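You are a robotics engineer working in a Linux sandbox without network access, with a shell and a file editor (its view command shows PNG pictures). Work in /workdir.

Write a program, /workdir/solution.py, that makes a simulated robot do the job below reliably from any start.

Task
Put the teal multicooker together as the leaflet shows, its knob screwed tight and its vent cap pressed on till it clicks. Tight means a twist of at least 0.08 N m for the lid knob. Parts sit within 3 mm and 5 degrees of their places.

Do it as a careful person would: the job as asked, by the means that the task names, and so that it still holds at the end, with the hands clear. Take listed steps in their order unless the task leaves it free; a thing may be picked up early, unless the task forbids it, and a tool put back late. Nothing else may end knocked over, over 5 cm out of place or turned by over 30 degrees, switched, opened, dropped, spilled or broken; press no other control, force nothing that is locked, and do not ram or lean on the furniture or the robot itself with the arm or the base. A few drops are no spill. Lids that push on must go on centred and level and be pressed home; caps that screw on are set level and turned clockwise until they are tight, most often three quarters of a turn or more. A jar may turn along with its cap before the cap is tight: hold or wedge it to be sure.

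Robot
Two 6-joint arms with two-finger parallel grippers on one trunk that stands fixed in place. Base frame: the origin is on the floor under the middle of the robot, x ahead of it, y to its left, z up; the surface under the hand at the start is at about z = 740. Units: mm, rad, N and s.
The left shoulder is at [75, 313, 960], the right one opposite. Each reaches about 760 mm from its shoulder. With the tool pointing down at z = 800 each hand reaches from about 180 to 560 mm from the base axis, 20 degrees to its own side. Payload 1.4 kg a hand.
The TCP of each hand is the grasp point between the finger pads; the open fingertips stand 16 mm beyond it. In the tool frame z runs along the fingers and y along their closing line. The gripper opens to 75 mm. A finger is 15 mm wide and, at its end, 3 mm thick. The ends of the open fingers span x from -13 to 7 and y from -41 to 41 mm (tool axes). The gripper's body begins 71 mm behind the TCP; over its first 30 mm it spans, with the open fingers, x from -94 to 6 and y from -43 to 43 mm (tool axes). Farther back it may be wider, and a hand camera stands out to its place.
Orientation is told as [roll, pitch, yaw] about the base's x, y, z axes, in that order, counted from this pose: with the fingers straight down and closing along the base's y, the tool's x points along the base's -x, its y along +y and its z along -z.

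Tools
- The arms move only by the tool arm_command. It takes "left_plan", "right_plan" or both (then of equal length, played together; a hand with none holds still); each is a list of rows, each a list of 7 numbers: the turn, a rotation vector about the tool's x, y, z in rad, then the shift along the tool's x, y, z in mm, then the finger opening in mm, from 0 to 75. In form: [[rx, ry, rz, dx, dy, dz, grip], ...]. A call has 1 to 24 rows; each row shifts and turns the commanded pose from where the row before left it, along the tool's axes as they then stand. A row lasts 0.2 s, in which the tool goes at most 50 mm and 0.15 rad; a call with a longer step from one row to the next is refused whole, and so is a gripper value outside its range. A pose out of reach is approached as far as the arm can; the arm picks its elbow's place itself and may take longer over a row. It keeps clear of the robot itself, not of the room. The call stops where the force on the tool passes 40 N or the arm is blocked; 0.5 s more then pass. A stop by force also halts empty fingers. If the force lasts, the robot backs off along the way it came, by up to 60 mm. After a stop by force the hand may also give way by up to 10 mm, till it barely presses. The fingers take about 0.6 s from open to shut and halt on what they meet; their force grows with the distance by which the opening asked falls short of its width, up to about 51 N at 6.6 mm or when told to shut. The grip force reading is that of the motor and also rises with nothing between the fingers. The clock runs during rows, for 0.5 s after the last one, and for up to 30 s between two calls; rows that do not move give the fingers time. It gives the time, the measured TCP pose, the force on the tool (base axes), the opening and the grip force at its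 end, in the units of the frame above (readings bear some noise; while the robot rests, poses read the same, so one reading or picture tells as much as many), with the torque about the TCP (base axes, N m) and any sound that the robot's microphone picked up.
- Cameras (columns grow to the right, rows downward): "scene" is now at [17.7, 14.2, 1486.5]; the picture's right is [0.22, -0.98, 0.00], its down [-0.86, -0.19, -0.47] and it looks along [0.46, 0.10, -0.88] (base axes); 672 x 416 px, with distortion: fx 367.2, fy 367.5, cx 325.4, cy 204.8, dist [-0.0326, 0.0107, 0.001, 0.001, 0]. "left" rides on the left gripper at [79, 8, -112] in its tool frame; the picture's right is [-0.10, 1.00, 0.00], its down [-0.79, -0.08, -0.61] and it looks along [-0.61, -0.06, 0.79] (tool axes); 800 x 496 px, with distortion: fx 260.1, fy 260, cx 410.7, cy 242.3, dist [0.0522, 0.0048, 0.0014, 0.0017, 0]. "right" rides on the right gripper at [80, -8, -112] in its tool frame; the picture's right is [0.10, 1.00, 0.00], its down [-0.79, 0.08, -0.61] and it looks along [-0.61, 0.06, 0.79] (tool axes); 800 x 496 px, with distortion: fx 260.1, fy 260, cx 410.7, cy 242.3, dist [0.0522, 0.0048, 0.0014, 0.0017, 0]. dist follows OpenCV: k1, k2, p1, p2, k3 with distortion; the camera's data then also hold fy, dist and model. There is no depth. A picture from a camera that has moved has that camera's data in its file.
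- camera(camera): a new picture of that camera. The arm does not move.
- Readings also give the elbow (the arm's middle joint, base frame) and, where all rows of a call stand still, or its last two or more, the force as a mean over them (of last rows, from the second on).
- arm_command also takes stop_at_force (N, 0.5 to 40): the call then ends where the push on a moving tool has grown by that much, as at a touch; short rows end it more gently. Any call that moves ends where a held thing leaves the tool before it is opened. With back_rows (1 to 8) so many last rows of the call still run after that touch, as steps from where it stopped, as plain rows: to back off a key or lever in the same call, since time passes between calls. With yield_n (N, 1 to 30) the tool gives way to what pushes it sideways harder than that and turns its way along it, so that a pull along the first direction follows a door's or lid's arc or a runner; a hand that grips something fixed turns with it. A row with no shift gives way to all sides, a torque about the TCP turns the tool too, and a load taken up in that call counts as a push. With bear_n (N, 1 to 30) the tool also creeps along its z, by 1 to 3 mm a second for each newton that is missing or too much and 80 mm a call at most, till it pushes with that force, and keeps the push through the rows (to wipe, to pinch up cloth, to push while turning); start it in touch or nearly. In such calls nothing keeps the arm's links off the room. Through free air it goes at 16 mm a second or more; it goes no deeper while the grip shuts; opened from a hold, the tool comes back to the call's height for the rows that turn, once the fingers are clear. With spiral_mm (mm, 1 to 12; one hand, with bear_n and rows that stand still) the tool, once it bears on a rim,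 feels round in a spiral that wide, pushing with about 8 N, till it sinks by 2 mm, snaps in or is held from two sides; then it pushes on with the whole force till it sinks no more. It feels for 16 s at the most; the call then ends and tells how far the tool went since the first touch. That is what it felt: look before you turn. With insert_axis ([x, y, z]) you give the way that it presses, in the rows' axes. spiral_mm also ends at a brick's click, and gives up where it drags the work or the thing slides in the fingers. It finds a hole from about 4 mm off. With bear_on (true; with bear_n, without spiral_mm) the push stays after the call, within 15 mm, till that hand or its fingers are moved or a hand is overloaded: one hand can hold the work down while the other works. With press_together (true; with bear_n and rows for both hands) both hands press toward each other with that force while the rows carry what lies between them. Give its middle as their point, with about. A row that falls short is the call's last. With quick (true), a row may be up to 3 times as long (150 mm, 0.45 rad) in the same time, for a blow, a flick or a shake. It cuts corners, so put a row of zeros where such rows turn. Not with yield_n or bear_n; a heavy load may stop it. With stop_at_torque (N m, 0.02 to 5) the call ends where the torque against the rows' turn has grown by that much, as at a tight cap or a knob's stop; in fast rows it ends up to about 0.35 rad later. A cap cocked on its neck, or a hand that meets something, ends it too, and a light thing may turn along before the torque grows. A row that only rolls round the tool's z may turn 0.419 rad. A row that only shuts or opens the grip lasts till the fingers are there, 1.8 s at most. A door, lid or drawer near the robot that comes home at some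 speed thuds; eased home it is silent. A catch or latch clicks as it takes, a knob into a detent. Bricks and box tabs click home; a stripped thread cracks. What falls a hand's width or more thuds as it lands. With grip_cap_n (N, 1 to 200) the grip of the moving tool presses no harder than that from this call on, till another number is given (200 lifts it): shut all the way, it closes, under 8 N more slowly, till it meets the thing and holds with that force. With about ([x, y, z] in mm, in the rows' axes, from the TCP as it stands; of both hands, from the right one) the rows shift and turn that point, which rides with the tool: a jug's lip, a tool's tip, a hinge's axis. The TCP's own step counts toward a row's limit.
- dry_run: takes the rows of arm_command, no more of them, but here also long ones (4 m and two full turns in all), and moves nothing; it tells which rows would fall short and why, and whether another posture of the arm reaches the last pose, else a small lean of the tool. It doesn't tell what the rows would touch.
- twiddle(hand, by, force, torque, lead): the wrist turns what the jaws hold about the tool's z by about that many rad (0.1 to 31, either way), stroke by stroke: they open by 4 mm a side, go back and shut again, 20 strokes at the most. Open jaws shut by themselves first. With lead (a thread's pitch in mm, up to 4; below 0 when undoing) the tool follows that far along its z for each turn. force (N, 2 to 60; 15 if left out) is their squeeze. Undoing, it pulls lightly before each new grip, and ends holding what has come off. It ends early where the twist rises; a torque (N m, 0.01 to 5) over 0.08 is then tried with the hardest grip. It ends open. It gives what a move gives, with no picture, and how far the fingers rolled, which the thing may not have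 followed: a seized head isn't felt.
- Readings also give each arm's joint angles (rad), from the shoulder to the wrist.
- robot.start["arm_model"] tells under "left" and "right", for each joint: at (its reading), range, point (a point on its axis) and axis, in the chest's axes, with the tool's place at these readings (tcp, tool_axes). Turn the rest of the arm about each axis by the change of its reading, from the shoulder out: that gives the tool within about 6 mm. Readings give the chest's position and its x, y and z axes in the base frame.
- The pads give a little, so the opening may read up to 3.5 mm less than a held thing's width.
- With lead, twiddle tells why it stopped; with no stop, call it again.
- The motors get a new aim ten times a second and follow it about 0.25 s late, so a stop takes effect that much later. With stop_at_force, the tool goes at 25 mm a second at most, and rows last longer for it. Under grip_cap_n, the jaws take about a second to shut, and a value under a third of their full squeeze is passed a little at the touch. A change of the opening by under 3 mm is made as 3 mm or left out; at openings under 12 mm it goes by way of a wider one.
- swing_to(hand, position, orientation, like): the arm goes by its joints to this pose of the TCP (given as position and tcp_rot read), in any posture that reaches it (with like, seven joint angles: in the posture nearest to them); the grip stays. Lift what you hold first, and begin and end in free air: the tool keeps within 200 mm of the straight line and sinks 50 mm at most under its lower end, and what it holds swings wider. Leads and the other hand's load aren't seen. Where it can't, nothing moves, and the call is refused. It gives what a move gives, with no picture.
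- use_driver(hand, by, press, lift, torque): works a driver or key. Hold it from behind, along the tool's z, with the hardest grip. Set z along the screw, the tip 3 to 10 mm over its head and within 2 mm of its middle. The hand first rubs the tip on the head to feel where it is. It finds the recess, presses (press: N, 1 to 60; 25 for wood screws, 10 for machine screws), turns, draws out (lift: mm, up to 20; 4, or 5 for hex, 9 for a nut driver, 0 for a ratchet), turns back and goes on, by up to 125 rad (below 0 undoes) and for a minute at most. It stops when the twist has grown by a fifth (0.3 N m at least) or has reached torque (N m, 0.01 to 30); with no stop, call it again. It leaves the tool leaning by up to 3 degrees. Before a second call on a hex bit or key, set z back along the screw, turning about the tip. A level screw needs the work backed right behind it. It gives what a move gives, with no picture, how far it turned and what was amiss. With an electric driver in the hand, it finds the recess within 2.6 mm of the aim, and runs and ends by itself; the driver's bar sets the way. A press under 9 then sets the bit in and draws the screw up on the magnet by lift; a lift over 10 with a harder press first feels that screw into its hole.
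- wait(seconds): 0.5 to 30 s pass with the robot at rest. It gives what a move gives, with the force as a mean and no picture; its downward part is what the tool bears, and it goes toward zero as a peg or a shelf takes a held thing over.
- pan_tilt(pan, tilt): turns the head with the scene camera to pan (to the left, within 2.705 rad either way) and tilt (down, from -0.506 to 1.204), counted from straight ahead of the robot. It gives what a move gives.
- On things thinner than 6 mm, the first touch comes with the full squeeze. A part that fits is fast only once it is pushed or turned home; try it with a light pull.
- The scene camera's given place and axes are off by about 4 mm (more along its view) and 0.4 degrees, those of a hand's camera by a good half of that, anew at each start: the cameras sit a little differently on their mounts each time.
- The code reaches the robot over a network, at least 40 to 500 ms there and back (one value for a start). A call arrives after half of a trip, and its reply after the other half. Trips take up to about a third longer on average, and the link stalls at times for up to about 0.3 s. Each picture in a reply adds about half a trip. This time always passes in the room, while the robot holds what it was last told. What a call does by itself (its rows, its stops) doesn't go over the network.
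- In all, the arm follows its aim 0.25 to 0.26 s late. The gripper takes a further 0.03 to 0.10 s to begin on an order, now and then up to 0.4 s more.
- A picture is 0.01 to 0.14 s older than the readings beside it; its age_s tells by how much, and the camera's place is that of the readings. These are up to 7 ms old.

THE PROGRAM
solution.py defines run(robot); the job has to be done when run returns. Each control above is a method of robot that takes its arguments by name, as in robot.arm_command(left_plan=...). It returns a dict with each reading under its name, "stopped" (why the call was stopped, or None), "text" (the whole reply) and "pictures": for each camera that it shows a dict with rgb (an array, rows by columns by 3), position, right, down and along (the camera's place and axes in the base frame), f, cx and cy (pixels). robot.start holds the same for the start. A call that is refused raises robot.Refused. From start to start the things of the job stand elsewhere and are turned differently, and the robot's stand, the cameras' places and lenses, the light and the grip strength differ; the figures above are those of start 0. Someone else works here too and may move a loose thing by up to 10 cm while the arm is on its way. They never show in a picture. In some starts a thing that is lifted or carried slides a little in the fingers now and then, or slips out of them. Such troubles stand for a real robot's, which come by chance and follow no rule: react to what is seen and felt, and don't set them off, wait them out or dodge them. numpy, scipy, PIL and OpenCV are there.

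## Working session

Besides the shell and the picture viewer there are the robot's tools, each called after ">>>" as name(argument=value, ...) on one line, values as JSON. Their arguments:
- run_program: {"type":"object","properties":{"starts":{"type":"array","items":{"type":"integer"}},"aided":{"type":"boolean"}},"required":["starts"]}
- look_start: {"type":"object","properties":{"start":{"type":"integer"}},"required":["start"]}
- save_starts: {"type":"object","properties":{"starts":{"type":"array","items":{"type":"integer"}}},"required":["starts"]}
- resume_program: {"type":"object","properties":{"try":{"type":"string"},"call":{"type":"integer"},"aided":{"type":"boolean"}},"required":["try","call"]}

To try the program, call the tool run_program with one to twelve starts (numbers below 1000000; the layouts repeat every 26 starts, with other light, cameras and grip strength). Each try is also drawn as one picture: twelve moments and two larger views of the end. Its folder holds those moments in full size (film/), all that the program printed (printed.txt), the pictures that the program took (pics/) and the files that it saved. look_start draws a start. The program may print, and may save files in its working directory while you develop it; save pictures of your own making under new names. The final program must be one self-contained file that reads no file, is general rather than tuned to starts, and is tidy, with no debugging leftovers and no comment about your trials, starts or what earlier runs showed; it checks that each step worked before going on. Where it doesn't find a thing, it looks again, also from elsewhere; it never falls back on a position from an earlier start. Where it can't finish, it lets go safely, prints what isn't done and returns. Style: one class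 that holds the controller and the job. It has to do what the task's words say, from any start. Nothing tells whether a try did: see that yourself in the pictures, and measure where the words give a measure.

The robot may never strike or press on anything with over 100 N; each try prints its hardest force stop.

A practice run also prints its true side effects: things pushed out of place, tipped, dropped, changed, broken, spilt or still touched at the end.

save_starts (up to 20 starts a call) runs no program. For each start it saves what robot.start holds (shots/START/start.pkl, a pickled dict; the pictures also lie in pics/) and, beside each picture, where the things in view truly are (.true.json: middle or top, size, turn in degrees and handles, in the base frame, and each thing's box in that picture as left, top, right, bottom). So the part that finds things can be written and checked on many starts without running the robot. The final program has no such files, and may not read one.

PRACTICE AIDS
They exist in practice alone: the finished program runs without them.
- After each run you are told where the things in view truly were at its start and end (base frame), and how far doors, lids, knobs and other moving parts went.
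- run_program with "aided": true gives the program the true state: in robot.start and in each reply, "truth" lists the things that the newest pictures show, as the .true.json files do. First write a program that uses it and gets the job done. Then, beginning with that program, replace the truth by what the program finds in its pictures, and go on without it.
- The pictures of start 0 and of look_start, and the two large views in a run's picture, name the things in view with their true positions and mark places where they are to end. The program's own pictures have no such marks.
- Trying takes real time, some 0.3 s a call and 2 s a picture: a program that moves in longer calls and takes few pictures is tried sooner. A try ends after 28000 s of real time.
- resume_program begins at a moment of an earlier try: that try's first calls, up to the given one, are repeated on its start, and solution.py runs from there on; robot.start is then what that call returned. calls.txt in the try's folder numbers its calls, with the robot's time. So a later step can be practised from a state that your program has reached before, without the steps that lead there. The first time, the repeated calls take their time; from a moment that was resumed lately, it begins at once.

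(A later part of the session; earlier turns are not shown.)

>>> run_program(starts=[0,1,2,3,4,5,6,7,8,9,10,11])

```text
start 0: the program ran to its end; ended at 8 s after 10 calls; force stops 0; side effects: none; picture: runs/010_start0/film.png
truly, at the start (base frame, mm): mini multicooker middle [416.0, 121.0, 792.0], turned -3.0 degrees; inner pot middle [370.0, 354.0, 782.0], turned -100.0 degrees; steam rack middle [579.0, -87.0, 765.0], turned -85.0 degrees; steamer basket middle [560.0, 358.0, 763.0], turned -98.0 degrees; steel lid middle [369.0, -225.0, 763.0], turned 4.0 degrees; drip cup middle [535.0, 501.0, 766.0], turned -135.0 degrees; rice paddle middle [420.0, 481.0, 807.0], turned -163.0 degrees; vent cap middle [545.0, -249.0, 749.0], turned 138.0 degrees; lid knob middle [391.0, -70.0, 755.0], turned 120.0 degrees; rice cooker plug middle [574.0, 770.0, 963.0], turned 90.0 degrees
truly, at the end (base frame, mm): mini multicooker middle [416.0, 121.0, 792.0], turned -3.0 degrees; inner pot middle [370.0, 354.0, 782.0], turned -100.0 degrees; steam rack middle [579.0, -87.0, 765.0], turned -85.0 degrees; steamer basket middle [560.0, 358.0, 763.0], turned -98.0 degrees; steel lid middle [369.0, -225.0, 763.0], turned 4.0 degrees; drip cup middle [535.0, 501.0, 766.0], turned -135.0 degrees; rice paddle middle [420.0, 481.0, 807.0], turned -163.0 degrees; vent cap middle [545.0, -249.0, 749.0], turned 138.0 degrees; lid knob middle [391.0, -70.0, 755.0], turned 120.0 degrees
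left [-19.8 -26.3 177.2 163.3 160.2  -2.3] [-160.6  106.3   -8.4 -111.2   -8.  -220.2] None
right [-19.7 -26.3 177.2 163.3 157.9  -2.3] [ 724.7  396.  -295.4 -104.9   -2.7  587.2] None
time: 3.1
left_position: [229.3, 375.6, 1031.5]
left_tcp_rot: [0.009, -0.01, 0.117]
left_wrist_force: [-0.4, -0.1, -0.1]
left_torque: [-0.04, -0.05, -0.03]
left_finger_gap: 75.0
left_grasp_force: 0.0
left_joint angles: [-0.358, -0.159, 0.0, 1.765, 1.525, 1.578, -0.241]
left_elbow: [40.1, 292.0, 1221.1]
right_position: [278.1, -146.2, 1032.0]
right_tcp_rot: [0.0, -0.005, -0.037]
right_wrist_force: [3.7, 2.1, 3.6]
right_torque: [-0.02, 0.09, 0.0]
right_finger_gap: 75.0
right_grasp_force: 0.0
right_joint angles: [0.529, 0.133, 0.0, 1.477, 1.529, 1.574, 0.564]
right_elbow: [107.0, -272.0, 1222.0]
right hand out of reach, approached as far as the arm can: row 4 (row 4: joint 4 at its end (1 is at the shoulder); short by 25.0 mm and 0.017 rad)
right joints allow a turn about the tool's z of: [1.396, -2.793]
chest position: [0.0, 0.0, 960.3]
chest axes: [[1.0, 0.0, 0.0], [0.0, 1.0, 0.0], [0.0, 0.0, 1.0]]
head pan, tilt: [0.22, 1.077]
left [ 25.4  19.4 157.3 137.4 160.2  -0.7] [-3.1 -9.2  3.  10.2  4.   3.7] None
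right [ 25.5  19.4 157.3 137.4 157.9  -0.7] [ 3.6 -8.8  4.6  2.1 -7.   5.4] None

start 1: the program ran to its end; ended at 9 s after 10 calls; force stops 0; side effects: none; picture: runs/010_start1/film.png
truly, at the start (base frame, mm): mini multicooker middle [500.0, 148.0, 792.0], turned 4.0 degrees; inner pot middle [425.0, 359.0, 782.0], turned -77.0 degrees; steam rack middle [635.0, -114.0, 765.0], turned -106.0 degrees; steamer basket middle [619.0, 361.0, 763.0], turned -35.0 degrees; steel lid middle [461.0, -156.0, 763.0], turned -16.0 degrees; drip cup middle [375.0, 493.0, 766.0], turned -80.0 degrees; rice paddle middle [443.0, 542.0, 807.0], turned 55.0 degrees; vent cap middle [680.0, 1.0, 749.0], turned 158.0 degrees; lid knob middle [514.0, -349.0, 755.0], turned -16.0 degrees
truly, at the end (base frame, mm): mini multicooker middle [500.0, 148.0, 792.0], turned 4.0 degrees; inner pot middle [425.0, 359.0, 782.0], turned -77.0 degrees; steam rack middle [635.0, -114.0, 765.0], turned -106.0 degrees; steamer basket middle [619.0, 361.0, 763.0], turned -35.0 degrees; steel lid middle [461.0, -156.0, 763.0], turned -16.0 degrees; drip cup middle [375.0, 493.0, 766.0], turned -80.0 degrees; rice paddle middle [443.0, 542.0, 807.0], turned 55.0 degrees; vent cap middle [680.0, 1.0, 749.0], turned 158.0 degrees; lid knob middle [514.0, -349.0, 755.0], turned -16.0 degrees
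left [-19.7 -26.3 177.1 163.4 156.8  -2.3] [ 172.1  178.7  -76.3 -105.2   -2.3  114.6] None
right [-19.7 -26.3 177.1 163.4 155.8  -2.2] [ 361.6  180.6  -82.9 -110.6    1.6  295.1] None
time: 3.6
left_position: [261.7, 301.2, 1033.0]
left_tcp_rot: [0.002, -0.003, 0.117]
left_wrist_force: [1.5, 0.0, 1.1]
left_torque: [0.05, -0.02, 0.03]
left_finger_gap: 75.0
left_grasp_force: 0.0
left_joint angles: [-0.024, -0.086, 0.0, 1.695, 1.529, 1.573, 0.093]
left_elbow: [58.1, 299.9, 1223.0]
right_position: [261.1, -254.3, 1033.8]
right_tcp_rot: [0.005, -0.012, -0.108]
right_wrist_force: [0.4, 0.4, 1.6]
right_torque: [-0.01, -0.01, -0.01]
right_finger_gap: 75.0
right_grasp_force: 0.1
right_joint angles: [0.166, -0.084, 0.0, 1.688, 1.524, 1.569, 0.272]
right_elbow: [58.0, -299.9, 1223.0]
right hand out of reach, approached as far as the arm can: row 7 (row 7: joint 4 at its end (1 is at the shoulder); short by 36.0 mm and 0.017 rad)
right joints allow a turn about the tool's z of: [0.698, -1.396]
chest position: [-0.1, -0.1, 960.0]
chest axes: [[1.0, 0.0, 0.0], [0.0, 1.0, 0.0], [0.0, 0.0, 1.0]]
head pan, tilt: [0.202, 0.995]
left [ 25.4  19.4 157.2 137.5 156.8  -0.7] [  0.9 -16.7  20.4  -1.6   4.    2.7] None
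right [ 25.5  19.5 157.2 137.5 155.8  -0.7] [ 0.7 -4.3  9.5  5.8  2.   7.5] None

start 2: the program ran to its end; ended at 11 s after 10 calls; force stops 0; side effects: none; picture: runs/010_start2/film.png
truly, at the start (base frame, mm): mini multicooker middle [387.0, 113.0, 792.0], turned 103.0 degrees; inner pot middle [364.0, 380.0, 782.0], turned -87.0 degrees; steam rack middle [581.0, 27.0, 765.0], turned -179.0 degrees; steamer basket middle [573.0, 352.0, 763.0], turned -89.0 degrees; steel lid middle [354.0, -171.0, 763.0], turned -17.0 degrees; drip cup middle [504.0, 500.0, 766.0], turned -60.0 degrees; rice paddle middle [363.0, 546.0, 807.0], turned 37.0 degrees; vent cap middle [508.0, -81.0, 749.0], turned 34.0 degrees; lid knob middle [550.0, -196.0, 755.0], turned -1.0 degrees
truly, at the end (base frame, mm): mini multicooker middle [387.0, 113.0, 792.0], turned 103.0 degrees; inner pot middle [364.0, 380.0, 782.0], turned -87.0 degrees; steam rack middle [581.0, 27.0, 765.0], turned -179.0 degrees; steamer basket middle [573.0, 352.0, 763.0], turned -89.0 degrees; steel lid middle [354.0, -171.0, 763.0], turned -17.0 degrees; drip cup middle [504.0, 500.0, 766.0], turned -60.0 degrees; rice paddle middle [363.0, 546.0, 807.0], turned 37.0 degrees; vent cap middle [508.0, -81.0, 749.0], turned 34.0 degrees; lid knob middle [550.0, -196.0, 755.0], turned -1.0 degrees
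left [-19.8 -26.3 177.1 163.4 159.2  -2.4] [-337.6  219.7 -129.7 -106.1   -5.2 -449.1] None
right [-19.6 -26.3 177.1 163.4 157.7  -2.2] [ 328.9  168.5  -64.9 -107.9   -3.2  271.4] None
time: 3.6
left_position: [238.1, 429.6, 1036.6]
left_tcp_rot: [0.012, -0.012, 0.063]
left_wrist_force: [1.1, 0.3, 0.5]
left_torque: [-0.03, -0.03, -0.03]
left_finger_gap: 75.0
left_grasp_force: 0.0
left_joint angles: [-0.534, -0.045, 0.0, 1.641, 1.529, 1.576, -0.471]
left_elbow: [66.9, 304.0, 1224.2]
right_position: [257.5, -263.4, 1032.4]
right_tcp_rot: [-0.002, -0.005, -0.117]
right_wrist_force: [1.8, 0.8, 1.3]
right_torque: [-0.02, -0.08, -0.01]
right_finger_gap: 75.0
right_grasp_force: 0.1
right_joint angles: [0.133, -0.096, 0.0, 1.707, 1.525, 1.574, 0.25]
right_elbow: [55.1, -301.0, 1223.0]
right hand out of reach, approached as far as the arm can: row 7 (row 7: joint 4 at its end (1 is at the shoulder); short by 25.0 mm and 0.017 rad)
right joints allow a turn about the tool's z of: [0.698, -1.222]
chest position: [-0.0, -0.2, 960.1]
chest axes: [[1.0, 0.0, 0.0], [0.0, 1.0, 0.0], [0.0, 0.0, 1.0]]
head pan, tilt: [0.253, 1.066]
left [ 25.4  19.4 157.3 137.5 159.2  -0.8] [ 4.7 -6.1  0.2 12.9 -0.   4.5] None
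right [ 25.5  19.4 157.2 137.5 157.7  -0.6] [ -2.2 -13.   10.1   9.9  -0.    1.6] None

start 3: the program ran to its end; ended at 9 s after 10 calls; force stops 0; side effects: none; picture: runs/010_start3/film.png
truly, at the start (base frame, mm): mini multicooker middle [525.0, 34.0, 792.0], turned -7.0 degrees; inner pot middle [431.0, 326.0, 782.0], turned 97.0 degrees; steam rack middle [618.0, -186.0, 765.0], turned -41.0 degrees; steamer basket middle [614.0, 289.0, 763.0], turned -124.0 degrees; steel lid middle [441.0, -186.0, 763.0], turned 176.0 degrees; drip cup middle [376.0, 202.0, 766.0], turned 64.0 degrees; rice paddle middle [471.0, 470.0, 807.0], turned 150.0 degrees; vent cap middle [579.0, -347.0, 749.0], turned 103.0 degrees; lid knob middle [523.0, -334.0, 755.0], turned -32.0 degrees
truly, at the end (base frame, mm): mini multicooker middle [525.0, 34.0, 792.0], turned -7.0 degrees; inner pot middle [431.0, 326.0, 782.0], turned 97.0 degrees; steam rack middle [618.0, -186.0, 765.0], turned -41.0 degrees; steamer basket middle [614.0, 289.0, 763.0], turned -124.0 degrees; steel lid middle [441.0, -186.0, 763.0], turned 176.0 degrees; drip cup middle [376.0, 202.0, 766.0], turned 64.0 degrees; rice paddle middle [471.0, 470.0, 807.0], turned 150.0 degrees; vent cap middle [579.0, -347.0, 749.0], turned 103.0 degrees; lid knob middle [523.0, -334.0, 755.0], turned -32.0 degrees
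left [-19.7 -26.4 177.2 163.3 160.   -2.2] [-122.5  128.2  -28.6 -103.    -6.4 -185. ] None
right [-19.8 -26.3 177.2 163.3 156.   -2.3] [ 217.9  113.8  -12.5 -108.    -2.9  156.4] None
time: 3.1
left_position: [236.6, 368.8, 1032.3]
left_tcp_rot: [0.005, -0.003, 0.112]
left_wrist_force: [1.1, 1.4, 0.6]
left_torque: [0.01, 0.0, -0.05]
left_finger_gap: 75.1
left_grasp_force: 0.1
left_joint angles: [-0.319, -0.136, 0.0, 1.744, 1.531, 1.576, -0.208]
left_elbow: [45.1, 295.1, 1222.0]
right_position: [245.7, -290.8, 1031.1]
right_tcp_rot: [-0.002, -0.007, -0.113]
right_wrist_force: [-0.6, 0.9, 0.3]
right_torque: [0.0, 0.03, -0.04]
right_finger_gap: 75.1
right_grasp_force: 0.1
right_joint angles: [0.021, -0.148, 0.0, 1.758, 1.527, 1.574, 0.134]
right_elbow: [41.0, -300.2, 1221.0]
right hand out of reach, approached as far as the arm can: row 5 (row 5: joint 4 at its end (1 is at the shoulder); short by 21.0 mm and 0.017 rad)
right joints allow a turn about the tool's z of: [0.524, -0.873]
chest position: [0.1, 0.1, 960.2]
chest axes: [[1.0, 0.0, 0.0], [0.0, 1.0, 0.0], [0.0, 0.0, 1.0]]
head pan, tilt: [0.024, 0.894]
left [ 25.5  19.4 157.3 137.5 160.   -0.7] [ 1.8 -9.7 21.5 -9.8  5.   5.6] None
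right [ 25.5  19.4 157.3 137.5 156.   -0.7] [-5.2  1.8 -6.1 13.3  5.   5.6] None

start 4: the program ran to its end; ended at 10 s after 10 calls; force stops 0; side effects: none; picture: runs/010_start4/film.png
truly, at the start (base frame, mm): mini multicooker middle [473.0, 136.0, 792.0], turned -10.0 degrees; inner pot middle [377.0, 373.0, 782.0], turned 8.0 degrees; steam rack middle [565.0, -176.0, 765.0], turned 76.0 degrees; steamer basket middle [559.0, 351.0, 763.0], turned -81.0 degrees; steel lid middle [371.0, -119.0, 763.0], turned 97.0 degrees; drip cup middle [437.0, 559.0, 766.0], turned 102.0 degrees; rice paddle middle [521.0, 559.0, 807.0], turned -94.0 degrees; vent cap middle [446.0, -257.0, 749.0], turned 84.0 degrees; lid knob middle [511.0, -332.0, 755.0], turned 2.0 degrees; rice cooker plug middle [574.0, 770.0, 963.0], turned 90.0 degrees
truly, at the end (base frame, mm): mini multicooker middle [473.0, 136.0, 792.0], turned -10.0 degrees; inner pot middle [377.0, 373.0, 782.0], turned 8.0 degrees; steam rack middle [565.0, -176.0, 765.0], turned 76.0 degrees; steamer basket middle [559.0, 351.0, 763.0], turned -81.0 degrees; steel lid middle [371.0, -119.0, 763.0], turned 97.0 degrees; drip cup middle [437.0, 559.0, 766.0], turned 102.0 degrees; rice paddle middle [521.0, 559.0, 807.0], turned -94.0 degrees; vent cap middle [446.0, -257.0, 749.0], turned 84.0 degrees; lid knob middle [511.0, -332.0, 755.0], turned 2.0 degrees
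left [-19.6 -26.4 177.1 163.4 159.2  -2.2] [-155.1  114.9  -14.9 -107.9   -3.2 -212.6] None
right [-19.9 -26.3 177.1 163.4 157.3  -2.4] [ 325.   154.8  -53.6 -110.4   -4.3  262.4] None
time: 3.8
left_position: [232.0, 374.6, 1031.5]
left_tcp_rot: [0.005, -0.007, 0.117]
left_wrist_force: [1.4, 1.8, 0.1]
left_torque: [0.02, -0.01, 0.01]
left_finger_gap: 75.0
left_grasp_force: 0.1
left_joint angles: [-0.353, -0.148, 0.0, 1.756, 1.525, 1.574, -0.236]
left_elbow: [42.0, 292.9, 1220.9]
right_position: [255.3, -265.2, 1032.4]
right_tcp_rot: [-0.002, -0.01, -0.112]
right_wrist_force: [0.8, -0.3, 0.8]
right_torque: [-0.03, -0.04, -0.07]
right_finger_gap: 75.0
right_grasp_force: 0.1
right_joint angles: [0.127, -0.106, 0.0, 1.716, 1.524, 1.576, 0.241]
right_elbow: [52.0, -301.1, 1222.0]
right hand out of reach, approached as far as the arm can: row 7 (row 7: joint 4 at its end (1 is at the shoulder); short by 23.0 mm and 0.017 rad)
right joints allow a turn about the tool's z of: [0.698, -1.222]
chest position: [0.1, 0.2, 960.0]
chest axes: [[1.0, 0.0, 0.0], [0.0, 1.0, 0.0], [0.0, 0.0, 1.0]]
head pan, tilt: [0.187, 1.031]
left [ 25.5  19.4 157.2 137.5 159.2  -0.6] [ 7.4 -7.4  2.8 12.6  5.   7.2] None
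right [ 25.4  19.4 157.3 137.5 157.3  -0.8] [ -7.6 -10.9  16.6   1.3   2.9  -0.8] None

start 5: the program ran to its end; ended at 8 s after 10 calls; force stops 0; side effects: none; picture: runs/010_start5/film.png
truly, at the start (base frame, mm): mini multicooker middle [441.0, -10.0, 792.0], turned 174.0 degrees; inner pot middle [324.0, 348.0, 782.0], turned -74.0 degrees; steam rack middle [532.0, -295.0, 765.0], turned -105.0 degrees; steamer basket middle [520.0, 247.0, 763.0], turned -103.0 degrees; steel lid middle [346.0, -301.0, 763.0], turned -42.0 degrees; drip cup middle [396.0, 189.0, 766.0], turned 121.0 degrees; rice paddle middle [498.0, 371.0, 807.0], turned 46.0 degrees; vent cap middle [554.0, -431.0, 749.0], turned -113.0 degrees; lid knob middle [444.0, -441.0, 755.0], turned 52.0 degrees; rice cooker cord middle [604.0, 638.0, 922.0]
truly, at the end (base frame, mm): mini multicooker middle [441.0, -10.0, 792.0], turned 174.0 degrees; inner pot middle [324.0, 348.0, 782.0], turned -74.0 degrees; steam rack middle [532.0, -295.0, 765.0], turned -105.0 degrees; steamer basket middle [520.0, 247.0, 763.0], turned -103.0 degrees; steel lid middle [346.0, -301.0, 763.0], turned -42.0 degrees; drip cup middle [396.0, 189.0, 766.0], turned 121.0 degrees; rice paddle middle [498.0, 371.0, 807.0], turned 46.0 degrees; vent cap middle [554.0, -431.0, 749.0], turned -113.0 degrees; lid knob middle [444.0, -441.0, 755.0], turned 52.0 degrees; leaflet middle [727.0, 218.0, 873.0], turned -89.0 degrees
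left [-19.8 -26.3 177.  163.4 159.9  -2.3] [ -56.4  120.1  -21.8 -104.2   -6.3 -114. ] None
right [-19.7 -26.3 177.  163.5 156.   -2.2] [ 135.6  126.1  -23.7 -107.5    1.7   75.1] None
time: 2.8
left_position: [239.5, 353.6, 1032.1]
left_tcp_rot: [0.006, -0.005, 0.117]
left_wrist_force: [0.8, 0.8, 0.9]
left_torque: [-0.01, -0.07, -0.03]
left_finger_gap: 75.0
left_grasp_force: 0.1
left_joint angles: [-0.253, -0.143, 0.0, 1.749, 1.529, 1.576, -0.138]
left_elbow: [43.1, 296.0, 1221.1]
right_position: [248.2, -309.0, 1031.4]
right_tcp_rot: [0.002, -0.005, -0.114]
right_wrist_force: [2.0, 0.9, 1.7]
right_torque: [0.0, -0.02, 0.01]
right_finger_gap: 75.0
right_grasp_force: 0.1
right_joint angles: [-0.061, -0.138, 0.0, 1.747, 1.527, 1.569, 0.051]
right_elbow: [43.9, -298.9, 1222.0]
right hand out of reach, approached as far as the arm can: row 4 (row 4: joint 4 at its end (1 is at the shoulder); short by 11.0 mm and 0.017 rad)
right joints allow a turn about the tool's z of: [0.698, -0.873]
chest position: [-0.0, -0.1, 959.9]
chest axes: [[1.0, 0.0, 0.0], [0.0, 1.0, 0.0], [0.0, 0.0, 1.0]]
head pan, tilt: [0.014, 1.056]
left [ 25.4  19.4 157.2 137.5 159.9  -0.7] [-1.2 -5.9  4.2  5.7  5.   3.6] None
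right [ 25.5  19.4 157.2 137.6 156.   -0.7] [ -5.9 -10.3  11.6   5.7   2.    0.9] None

start 6: the program ran to its end; ended at 12 s after 10 calls; force stops 0; side effects: none; picture: runs/010_start6/film.png
truly, at the start (base frame, mm): mini multicooker middle [396.0, 50.0, 792.0], turned -58.0 degrees; inner pot middle [310.0, 351.0, 782.0], turned -176.0 degrees; steam rack middle [538.0, -189.0, 765.0], turned -101.0 degrees; steamer basket middle [557.0, 305.0, 763.0], turned 92.0 degrees; steel lid middle [410.0, -375.0, 763.0], turned -128.0 degrees; drip cup middle [428.0, 472.0, 766.0], turned -67.0 degrees; rice paddle middle [613.0, 99.0, 807.0], turned 126.0 degrees; vent cap middle [432.0, -159.0, 749.0], turned 140.0 degrees; lid knob middle [591.0, -329.0, 755.0], turned 128.0 degrees; rice cooker cord middle [604.0, 688.0, 922.0]
truly, at the end (base frame, mm): mini multicooker middle [396.0, 50.0, 792.0], turned -58.0 degrees; inner pot middle [310.0, 351.0, 782.0], turned -176.0 degrees; steam rack middle [538.0, -189.0, 765.0], turned -101.0 degrees; steamer basket middle [557.0, 305.0, 763.0], turned 92.0 degrees; steel lid middle [410.0, -375.0, 763.0], turned -128.0 degrees; drip cup middle [428.0, 472.0, 766.0], turned -67.0 degrees; rice paddle middle [613.0, 99.0, 807.0], turned 126.0 degrees; vent cap middle [432.0, -159.0, 749.0], turned 140.0 degrees; lid knob middle [591.0, -329.0, 755.0], turned 128.0 degrees
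left [-19.7 -26.3 177.1 163.3 160.   -2.2] [ -58.1  126.   -25.4 -109.5   -5.8 -120.7] None
right [-19.7 -26.3 177.1 163.4 156.   -2.3] [ 218.7  128.8  -31.6 -106.1   -1.2  157.2] None
time: 3.7
left_position: [241.6, 354.9, 1031.7]
left_tcp_rot: [0.007, -0.008, 0.112]
left_wrist_force: [1.0, 0.6, 0.4]
left_torque: [0.05, -0.02, 0.0]
left_finger_gap: 75.0
left_grasp_force: 0.0
left_joint angles: [-0.257, -0.138, 0.0, 1.745, 1.525, 1.576, -0.145]
left_elbow: [44.1, 295.9, 1222.2]
right_position: [249.9, -290.2, 1032.6]
right_tcp_rot: [0.0, -0.009, -0.113]
right_wrist_force: [4.0, 1.9, 2.7]
right_torque: [0.0, -0.02, -0.04]
right_finger_gap: 75.0
right_grasp_force: 0.0
right_joint angles: [0.021, -0.133, 0.0, 1.738, 1.529, 1.573, 0.134]
right_elbow: [44.8, -299.8, 1222.1]
right hand out of reach, approached as far as the arm can: row 6 (row 6: joint 4 at its end (1 is at the shoulder); short by 29.0 mm and 0.035 rad)
right joints allow a turn about the tool's z of: [0.698, -1.047]
chest position: [-0.1, 0.0, 960.1]
chest axes: [[1.0, 0.0, 0.0], [0.0, 1.0, 0.0], [0.0, 0.0, 1.0]]
head pan, tilt: [0.037, 1.023]
left [ 25.5  19.5 157.2 137.5 160.   -0.7] [ 2.5 -5.9  8.3  6.6  3.   4.3] None
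right [ 25.5  19.4 157.2 137.5 156.   -0.7] [ -4.2 -16.4  18.3   0.1   2.    4.6] None

start 7: the program ran to its end; ended at 9 s after 10 calls; force stops 0; side effects: none; picture: runs/010_start7/film.png
truly, at the start (base frame, mm): mini multicooker middle [464.0, 65.0, 792.0], turned 5.0 degrees; inner pot middle [362.0, 343.0, 782.0], turned 99.0 degrees; steam rack middle [541.0, -244.0, 765.0], turned -86.0 degrees; steamer basket middle [538.0, 285.0, 763.0], turned -96.0 degrees; steel lid middle [351.0, -169.0, 763.0], turned 27.0 degrees; drip cup middle [579.0, 417.0, 766.0], turned 154.0 degrees; rice paddle middle [494.0, 432.0, 807.0], turned -149.0 degrees; vent cap middle [379.0, -333.0, 749.0], turned -29.0 degrees; lid knob middle [482.0, -101.0, 755.0], turned -20.0 degrees; rice cooker cord middle [604.0, 688.0, 922.0]
truly, at the end (base frame, mm): mini multicooker middle [464.0, 65.0, 792.0], turned 5.0 degrees; inner pot middle [362.0, 343.0, 782.0], turned 99.0 degrees; steam rack middle [541.0, -244.0, 765.0], turned -86.0 degrees; steamer basket middle [538.0, 285.0, 763.0], turned -96.0 degrees; steel lid middle [351.0, -169.0, 763.0], turned 27.0 degrees; drip cup middle [579.0, 417.0, 766.0], turned 154.0 degrees; rice paddle middle [494.0, 432.0, 807.0], turned -149.0 degrees; vent cap middle [379.0, -333.0, 749.0], turned -29.0 degrees; lid knob middle [482.0, -101.0, 755.0], turned -20.0 degrees; leaflet middle [730.0, 288.0, 873.0], turned -90.0 degrees
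left [-19.7 -26.4 177.1 163.4 158.9  -2.3] [-131.2  112.6  -12.7 -109.2   -5.2 -189.7] None
right [-19.8 -26.4 177.1 163.4 158.1  -2.3] [ 324.5  243.8 -140.7 -105.9   -5.8  249. ] None
time: 3.3
left_position: [233.3, 369.4, 1031.5]
left_tcp_rot: [0.007, -0.007, 0.114]
left_wrist_force: [0.5, 0.7, -0.2]
left_torque: [-0.01, -0.01, -0.04]
left_finger_gap: 75.0
left_grasp_force: 0.0
left_joint angles: [-0.328, -0.15, 0.0, 1.758, 1.527, 1.576, -0.213]
left_elbow: [42.1, 294.0, 1221.0]
right_position: [277.0, -263.3, 1033.7]
right_tcp_rot: [-0.005, -0.004, -0.099]
right_wrist_force: [-2.8, 0.2, -2.5]
right_torque: [0.07, -0.04, 0.02]
right_finger_gap: 75.0
right_grasp_force: 0.1
right_joint angles: [0.127, -0.017, 0.0, 1.628, 1.529, 1.578, 0.227]
right_elbow: [74.8, -298.2, 1224.1]
right hand out of reach, approached as far as the arm can: row 6 (row 6: joint 4 at its end (1 is at the shoulder); short by 8.0 mm and 0.0 rad)
right joints allow a turn about the tool's z of: [1.047, -1.571]
chest position: [0.1, 0.0, 960.1]
chest axes: [[1.0, 0.0, 0.0], [0.0, 1.0, 0.0], [0.0, 0.0, 1.0]]
head pan, tilt: [0.159, 1.059]
left [ 25.5  19.4 157.3 137.5 158.9  -0.7] [-3.1 -4.9  5.7  9.2  3.9  0.7] None
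right [ 25.5  19.4 157.3 137.5 158.1  -0.7] [ -0.4 -11.4   9.6   1.7   5.    3.4] None

start 8: the program ran to its end; ended at 9 s after 10 calls; force stops 0; side effects: none; picture: runs/010_start8/film.png
truly, at the start (base frame, mm): mini multicooker middle [510.0, 109.0, 792.0], turned -92.0 degrees; inner pot middle [405.0, 363.0, 782.0], turned 143.0 degrees; steam rack middle [592.0, -112.0, 765.0], turned 69.0 degrees; steamer basket middle [579.0, 339.0, 763.0], turned -90.0 degrees; steel lid middle [381.0, -158.0, 763.0], turned -94.0 degrees; drip cup middle [504.0, 507.0, 766.0], turned 40.0 degrees; rice paddle middle [396.0, 548.0, 807.0], turned 48.0 degrees; vent cap middle [459.0, -292.0, 749.0], turned 135.0 degrees; lid knob middle [618.0, -243.0, 755.0], turned 91.0 degrees
truly, at the end (base frame, mm): mini multicooker middle [510.0, 109.0, 792.0], turned -92.0 degrees; inner pot middle [405.0, 363.0, 782.0], turned 143.0 degrees; steam rack middle [592.0, -112.0, 765.0], turned 69.0 degrees; steamer basket middle [579.0, 339.0, 763.0], turned -90.0 degrees; steel lid middle [381.0, -158.0, 763.0], turned -94.0 degrees; drip cup middle [504.0, 507.0, 766.0], turned 40.0 degrees; rice paddle middle [396.0, 548.0, 807.0], turned 48.0 degrees; vent cap middle [459.0, -292.0, 749.0], turned 135.0 degrees; lid knob middle [618.0, -243.0, 755.0], turned 91.0 degrees
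left [-19.8 -26.4 177.1 163.4 158.   -2.4] [-296.7  223.3 -126.  -108.3   -2.6 -410.2] None
right [-19.7 -26.4 177.1 163.4 157.7  -2.2] [ 364.6  205.6 -105.7 -108.1   -4.4  298.1] None
time: 3.2
left_position: [243.9, 420.5, 1034.8]
left_tcp_rot: [0.007, -0.009, 0.061]
left_wrist_force: [0.0, 1.6, 0.8]
left_torque: [0.0, -0.01, -0.02]
left_finger_gap: 75.0
left_grasp_force: 0.1
left_joint angles: [-0.494, -0.04, 0.0, 1.644, 1.527, 1.574, -0.433]
left_elbow: [68.0, 304.9, 1223.9]
right_position: [266.6, -253.7, 1033.9]
right_tcp_rot: [-0.002, -0.009, -0.108]
right_wrist_force: [1.1, 1.4, 0.9]
right_torque: [-0.05, -0.01, -0.01]
right_finger_gap: 75.0
right_grasp_force: 0.1
right_joint angles: [0.168, -0.058, 0.0, 1.665, 1.525, 1.574, 0.276]
right_elbow: [65.0, -299.1, 1224.0]
right hand out of reach, approached as far as the arm can: row 7 (row 7: joint 4 at its end (1 is at the shoulder); short by 10.0 mm and 0.0 rad)
right joints allow a turn about the tool's z of: [0.698, -1.396]
chest position: [0.1, -0.1, 960.0]
chest axes: [[1.0, 0.0, 0.0], [0.0, 1.0, 0.0], [0.0, 0.0, 1.0]]
head pan, tilt: [0.236, 1.03]
left [ 25.4  19.4 157.3 137.5 158.   -0.7] [-3.4 -2.8  6.2  5.6  3.   3.4] None
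right [ 25.5  19.4 157.3 137.5 157.7  -0.7] [-0.7 -7.7 12.5  7.1  3.   5.1] None

start 9: the program ran to its end; ended at 13 s after 10 calls; force stops 0; side effects: none; picture: runs/010_start9/film.png
truly, at the start (base frame, mm): mini multicooker middle [426.0, 110.0, 792.0], turned -99.0 degrees; inner pot middle [442.0, 365.0, 782.0], turned -94.0 degrees; steam rack middle [486.0, -323.0, 765.0], turned 107.0 degrees; steamer basket middle [334.0, 524.0, 763.0], turned 180.0 degrees; steel lid middle [472.0, -165.0, 763.0], turned 92.0 degrees; drip cup middle [559.0, 445.0, 766.0], turned 137.0 degrees; rice paddle middle [448.0, 470.0, 807.0], turned 104.0 degrees; vent cap middle [598.0, -235.0, 749.0], turned 147.0 degrees; lid knob middle [295.0, -275.0, 755.0], turned 25.0 degrees
truly, at the end (base frame, mm): mini multicooker middle [426.0, 110.0, 792.0], turned -99.0 degrees; inner pot middle [442.0, 365.0, 782.0], turned -94.0 degrees; steam rack middle [486.0, -323.0, 765.0], turned 107.0 degrees; steamer basket middle [334.0, 524.0, 763.0], turned 180.0 degrees; steel lid middle [472.0, -165.0, 763.0], turned 92.0 degrees; drip cup middle [559.0, 445.0, 766.0], turned 137.0 degrees; rice paddle middle [448.0, 470.0, 807.0], turned 104.0 degrees; vent cap middle [598.0, -235.0, 749.0], turned 147.0 degrees; lid knob middle [295.0, -275.0, 755.0], turned 25.0 degrees
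left [-19.8 -26.4 177.1 163.4 157.3  -2.4] [-216.9  206.1 -110.2 -103.1    0.5 -319.4] None
right [-19.7 -26.4 177.1 163.4 156.8  -2.2] [ 278.9  192.6  -92.2 -111.1   -2.1  218.4] None
time: 3.5
left_position: [248.0, 398.3, 1034.5]
left_tcp_rot: [0.002, -0.003, 0.07]
left_wrist_force: [0.8, 0.7, 1.3]
left_torque: [-0.01, 0.0, -0.04]
left_finger_gap: 75.1
left_grasp_force: 0.0
left_joint angles: [-0.412, -0.058, 0.0, 1.662, 1.532, 1.571, -0.342]
left_elbow: [65.1, 302.1, 1223.9]
right_position: [266.5, -274.9, 1033.5]
right_tcp_rot: [0.0, -0.011, -0.114]
right_wrist_force: [-1.0, -0.7, -0.2]
right_torque: [-0.04, 0.01, -0.03]
right_finger_gap: 75.1
right_grasp_force: 0.0
right_joint angles: [0.082, -0.07, 0.0, 1.677, 1.525, 1.573, 0.195]
right_elbow: [61.9, -300.1, 1223.0]
right hand out of reach, approached as far as the arm can: row 6 (row 6: joint 4 at its end (1 is at the shoulder); short by 20.0 mm and 0.017 rad)
right joints allow a turn about the tool's z of: [0.873, -1.222]
chest position: [0.2, -0.1, 960.0]
chest axes: [[1.0, 0.0, 0.0], [0.0, 1.0, 0.0], [0.0, 0.0, 1.0]]
head pan, tilt: [0.173, 1.075]
left [ 25.4  19.3 157.3 137.5 157.3  -0.7] [ 3.5 -7.9 14.8 -3.8  2.   5.3] None
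right [ 25.5  19.4 157.3 137.5 156.8  -0.6] [ 1.6 -8.4 11.3  8.2  1.9 -2.6] None

start 10: the program ran to its end; ended at 9 s after 10 calls; force stops 0; side effects: none; picture: runs/010_start10/film.png
truly, at the start (base frame, mm): mini multicooker middle [569.0, 118.0, 792.0], turned -85.0 degrees; inner pot middle [366.0, 197.0, 782.0], turned -123.0 degrees; steam rack middle [594.0, -102.0, 765.0], turned -83.0 degrees; steamer basket middle [531.0, 399.0, 763.0], turned -71.0 degrees; steel lid middle [386.0, -114.0, 763.0], turned -97.0 degrees; drip cup middle [680.0, 502.0, 766.0], turned 133.0 degrees; rice paddle middle [419.0, 526.0, 807.0], turned -137.0 degrees; vent cap middle [516.0, -199.0, 749.0], turned 85.0 degrees; lid knob middle [479.0, -252.0, 755.0], turned 64.0 degrees
truly, at the end (base frame, mm): mini multicooker middle [569.0, 118.0, 792.0], turned -85.0 degrees; inner pot middle [366.0, 197.0, 782.0], turned -123.0 degrees; steam rack middle [594.0, -102.0, 765.0], turned -83.0 degrees; steamer basket middle [531.0, 399.0, 763.0], turned -71.0 degrees; steel lid middle [386.0, -114.0, 763.0], turned -97.0 degrees; drip cup middle [680.0, 502.0, 766.0], turned 133.0 degrees; rice paddle middle [419.0, 526.0, 807.0], turned -137.0 degrees; vent cap middle [516.0, -199.0, 749.0], turned 85.0 degrees; lid knob middle [479.0, -252.0, 755.0], turned 64.0 degrees
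left [-19.7 -26.3 177.  163.4 159.7  -2.2] [-173.5  125.7  -23.7 -123.    -4.8 -235. ] None
right [-19.7 -26.3 177.  163.4 157.3  -2.2] [ 329.8  164.1  -63.6 -111.1   -2.6  265.2] None
time: 3.6
left_position: [236.0, 381.2, 1030.9]
left_tcp_rot: [0.009, -0.019, 0.113]
left_wrist_force: [1.1, 1.2, -0.1]
left_torque: [0.03, -0.11, -0.01]
left_finger_gap: 74.9
left_grasp_force: 0.0
left_joint angles: [-0.372, -0.138, 0.0, 1.747, 1.511, 1.574, -0.258]
left_elbow: [45.0, 293.8, 1221.0]
right_position: [257.7, -263.4, 1032.8]
right_tcp_rot: [0.0, -0.011, -0.11]
right_wrist_force: [0.3, 0.9, 0.9]
right_torque: [-0.04, -0.05, -0.03]
right_finger_gap: 74.9
right_grasp_force: 0.0
right_joint angles: [0.133, -0.099, 0.0, 1.707, 1.524, 1.574, 0.243]
right_elbow: [53.8, -300.9, 1223.0]
right hand out of reach, approached as far as the arm can: row 7 (row 7: joint 4 at its end (1 is at the shoulder); short by 24.0 mm and 0.017 rad)
right joints allow a turn about the tool's z of: [0.698, -1.222]
chest position: [-0.1, -0.0, 960.0]
chest axes: [[1.0, 0.0, 0.0], [0.0, 1.0, 0.0], [0.0, 0.0, 1.0]]
head pan, tilt: [0.215, 1.021]
left [ 25.5  19.4 157.2 137.6 159.7  -0.7] [  7.5 -16.9  19.9   8.9   9.    9.3] None
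right [ 25.5  19.5 157.2 137.5 157.3  -0.7] [-10.7  -9.   10.2   8.9   6.9  -3.9] None

start 11: the program ran to its end; ended at 11 s after 10 calls; force stops 0; side effects: none; picture: runs/010_start11/film.png
truly, at the start (base frame, mm): mini multicooker middle [413.0, 140.0, 792.0], turned -153.0 degrees; inner pot middle [348.0, 365.0, 782.0], turned -81.0 degrees; steam rack middle [558.0, -87.0, 765.0], turned -82.0 degrees; steamer basket middle [538.0, 365.0, 763.0], turned -83.0 degrees; steel lid middle [300.0, -151.0, 763.0], turned -161.0 degrees; drip cup middle [597.0, 194.0, 766.0], turned 25.0 degrees; rice paddle middle [469.0, 482.0, 807.0], turned -148.0 degrees; vent cap middle [523.0, -233.0, 749.0], turned -154.0 degrees; lid knob middle [447.0, -51.0, 755.0], turned 1.0 degrees; rice cooker plug middle [524.0, 770.0, 963.0], turned 90.0 degrees
truly, at the end (base frame, mm): mini multicooker middle [413.0, 140.0, 792.0], turned -153.0 degrees; inner pot middle [348.0, 365.0, 782.0], turned -81.0 degrees; steam rack middle [558.0, -87.0, 765.0], turned -82.0 degrees; steamer basket middle [538.0, 365.0, 763.0], turned -83.0 degrees; steel lid middle [300.0, -151.0, 763.0], turned -161.0 degrees; drip cup middle [597.0, 194.0, 766.0], turned 25.0 degrees; rice paddle middle [469.0, 482.0, 807.0], turned -148.0 degrees; vent cap middle [523.0, -233.0, 749.0], turned -154.0 degrees; lid knob middle [447.0, -51.0, 755.0], turned 1.0 degrees
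left [-19.7 -26.3 177.  163.4 159.7  -2.3] [-410.6  239.1 -147.5 -109.3  -11.2 -543.1] None
right [-19.7 -26.3 177.1 163.4 157.8  -2.2] [ 424.4  258.4 -159.4 -109.6   -5.8  350.8] None
time: 3.6
left_position: [231.8, 450.7, 1036.4]
left_tcp_rot: [0.018, -0.007, 0.04]
left_wrist_force: [-0.1, 1.1, 0.3]
left_torque: [-0.02, 0.01, 0.01]
left_finger_gap: 74.9
left_grasp_force: 0.2
left_joint angles: [-0.609, -0.023, 0.0, 1.621, 1.527, 1.583, -0.567]
left_elbow: [71.9, 307.8, 1224.0]
right_position: [277.8, -236.0, 1034.4]
right_tcp_rot: [-0.002, -0.012, -0.101]
right_wrist_force: [1.7, -0.1, 0.8]
right_torque: [-0.01, -0.04, -0.02]
right_finger_gap: 74.9
right_grasp_force: 0.0
right_joint angles: [0.227, -0.005, 0.0, 1.611, 1.524, 1.576, 0.328]
right_elbow: [77.8, -295.9, 1224.0]
right hand out of reach, approached as far as the arm can: row 8 (row 8: joint 4 at its end (1 is at the shoulder); short by 38.0 mm and 0.017 rad)
right joints allow a turn about the tool's z of: [1.047, -1.745]
chest position: [-0.1, -0.1, 960.0]
chest axes: [[1.0, 0.0, 0.0], [0.0, 1.0, 0.0], [0.0, 0.0, 1.0]]
head pan, tilt: [0.353, 1.117]
left [ 25.5  19.4 157.2 137.6 159.7  -0.7] [-2.5  1.9  0.9  8.2  6.9  2.3] None
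right [ 25.5  19.5 157.2 137.5 157.8  -0.7] [  2.9 -12.4  16.9   2.5   3.    6.7] None
```

```bash
cd /workdir && ls runs/010_start1/pics && cat > /tmp/mos.py <<'EOF'
import cv2,sys,numpy as np
out,cols,scale=sys.argv[1],int(sys.argv[2]),float(sys.argv[3])
ims=[cv2.imread(f) for f in sys.argv[4:]]
h,w=ims[0].shape[:2]; W,H=int(w*scale),int(h*scale)
ims=[cv2.resize(i,(W,H),interpolation=cv2.INTER_AREA if scale<1 else cv2.INTER_CUBIC) for i in ims]
while len(ims)%cols: ims.append(np.zeros((H,W,3),np.uint8))
cv2.imwrite(out,np.vstack([np.hstack(ims[i:i+cols]) for i in range(0,len(ims),cols)]))
EOF
cp /tmp/mos.py dev/mos.py; python3 dev/mos.py v.png 3 0.9 runs/010_start{1,3,5,6,9,10}/pics/004_scene.png
```

```text
000_left.json
000_left.png
000_right.json
000_right.png
000_scene.json
000_scene.png
004_scene.json
004_scene.png
005_left.json
005_left.png
006_right.json
006_right.png
008_left.json
008_left.png
010_right.json
010_right.png[ WARN:0@0.035] global loadsave.cpp:275 findDecoder imread_('runs/010_start6/pics/004_scene.png'): can't open/read file: check file path/integrity
[ WARN:0@0.035] global loadsave.cpp:275 findDecoder imread_('runs/010_start9/pics/004_scene.png'): can't open/read file: check file path/integrity
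Traceback (most recent call last):
  File "/workdir/dev/mos.py", line 5, in <module>
    ims=[cv2.resize(i,(W,H),interpolation=cv2.INTER_AREA if scale<1 else cv2.INTER_CUBIC) for i in ims]
         ~~~~~~~~~~^^^^^^^^^^^^^^^^^^^^^^^^^^^^^^^^^^^^^^^^^^^^^^^^^^^^^^^^^^^^^^^^^^^^^^
cv2.error: OpenCV(4.12.0) /io/opencv/modules/imgproc/src/resize.cpp:4208: error: (-215:Assertion failed) !ssize.empty() in function 'resize'
```

View /workdir/v.png

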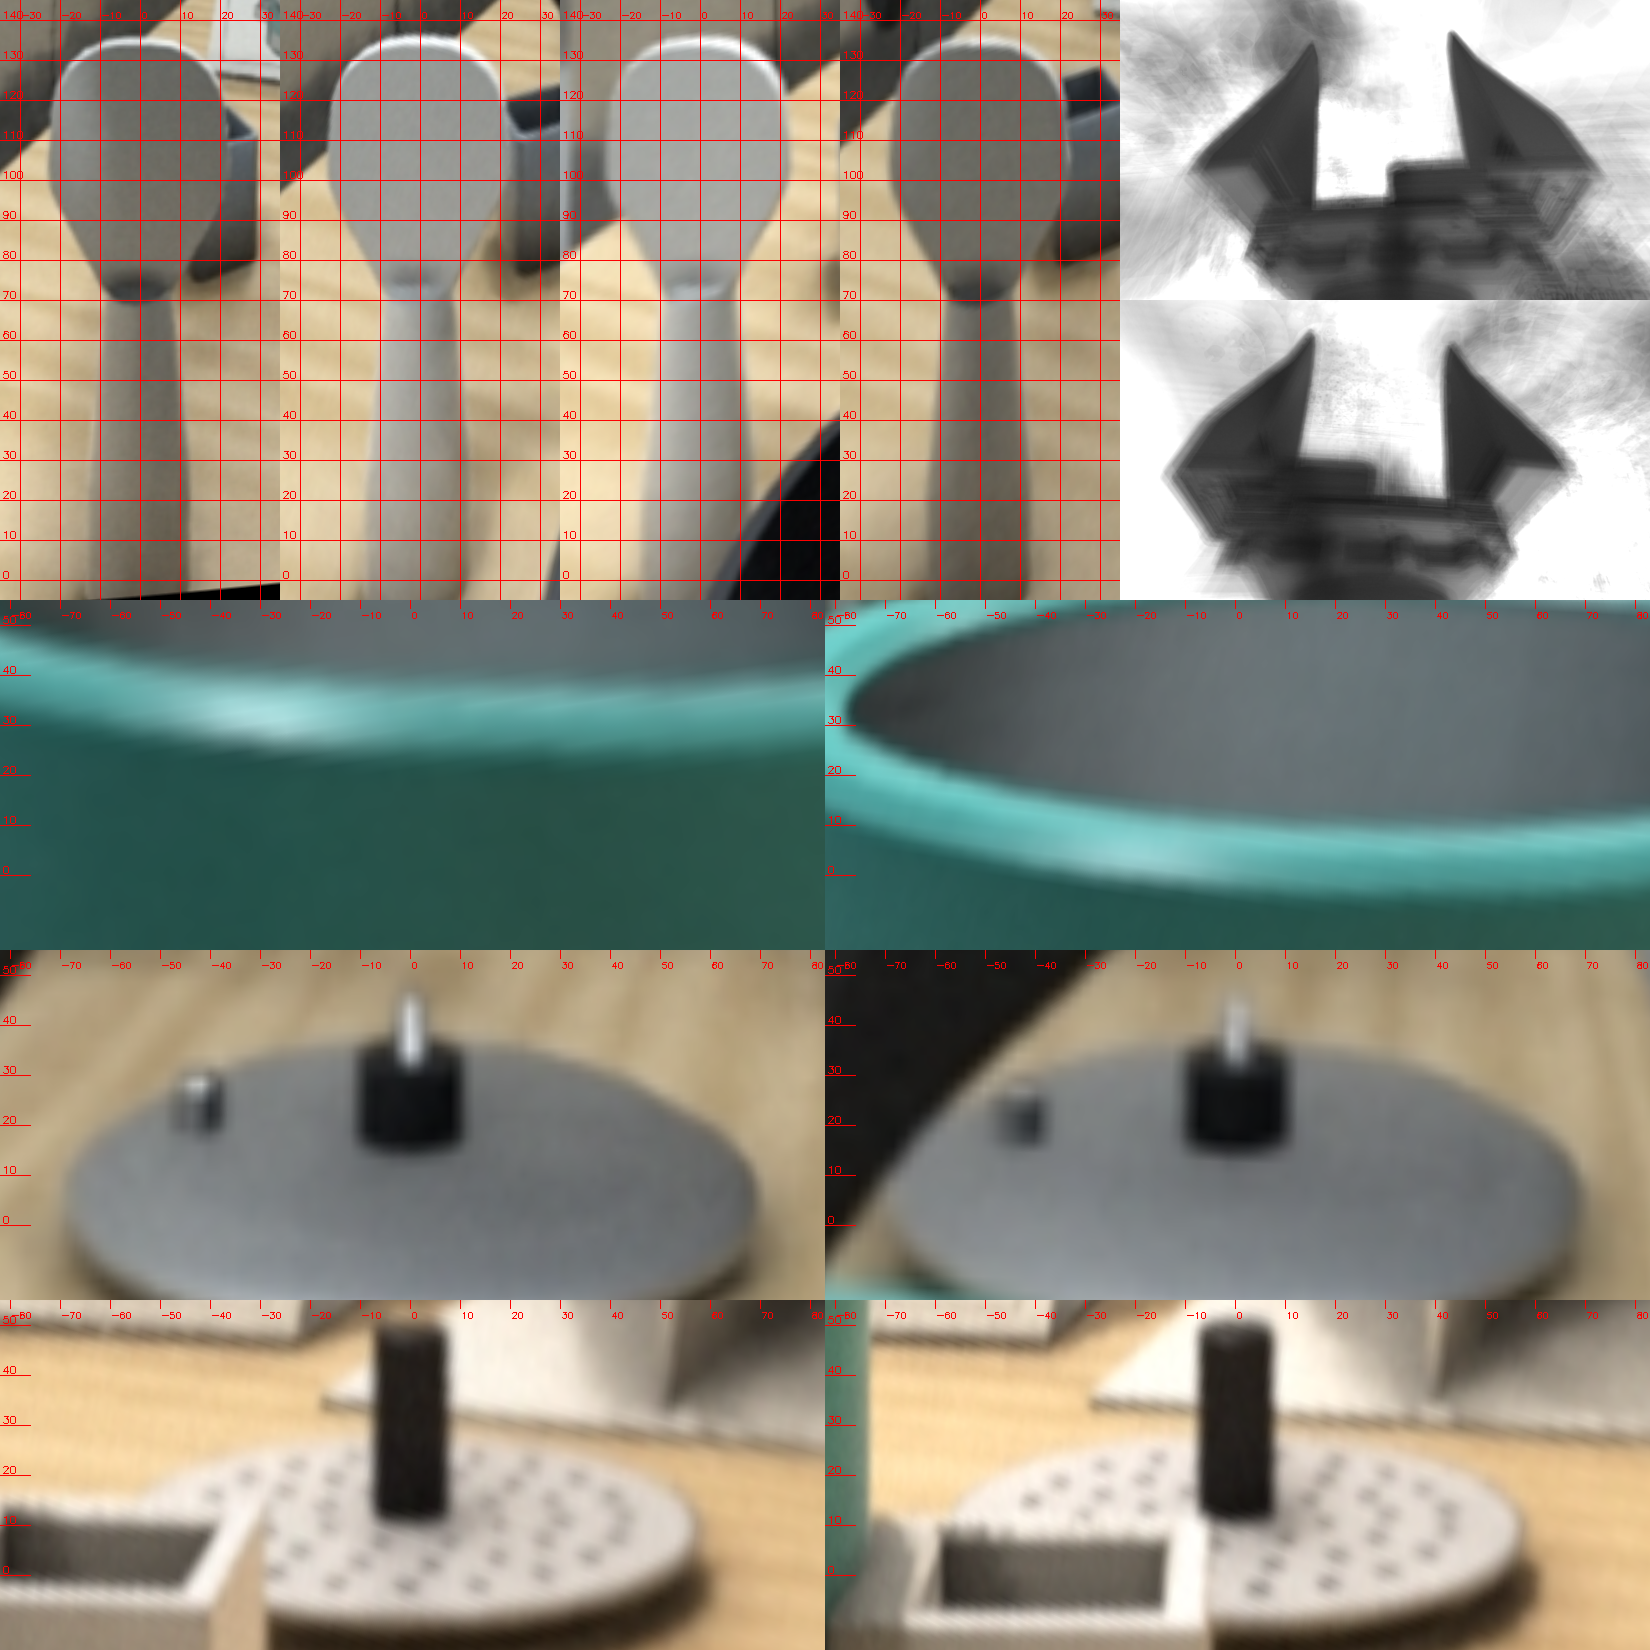

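```bash
cd /workdir && ls runs/010_start6/pics | tr '\n' ' '; python3 dev/mos.py v.png 3 0.8 $(for s in 1 3 5 6 9 10; do ls runs/010_start$s/pics/*scene.png | tail -1; done)
```

```text
000_left.json 000_left.png 000_right.json 000_right.png 000_scene.json 000_scene.png 005_scene.json 005_scene.png 006_left.json 006_left.png 007_right.json 007_right.png 009_left.json 009_left.png 012_right.json 012_right.png 
```

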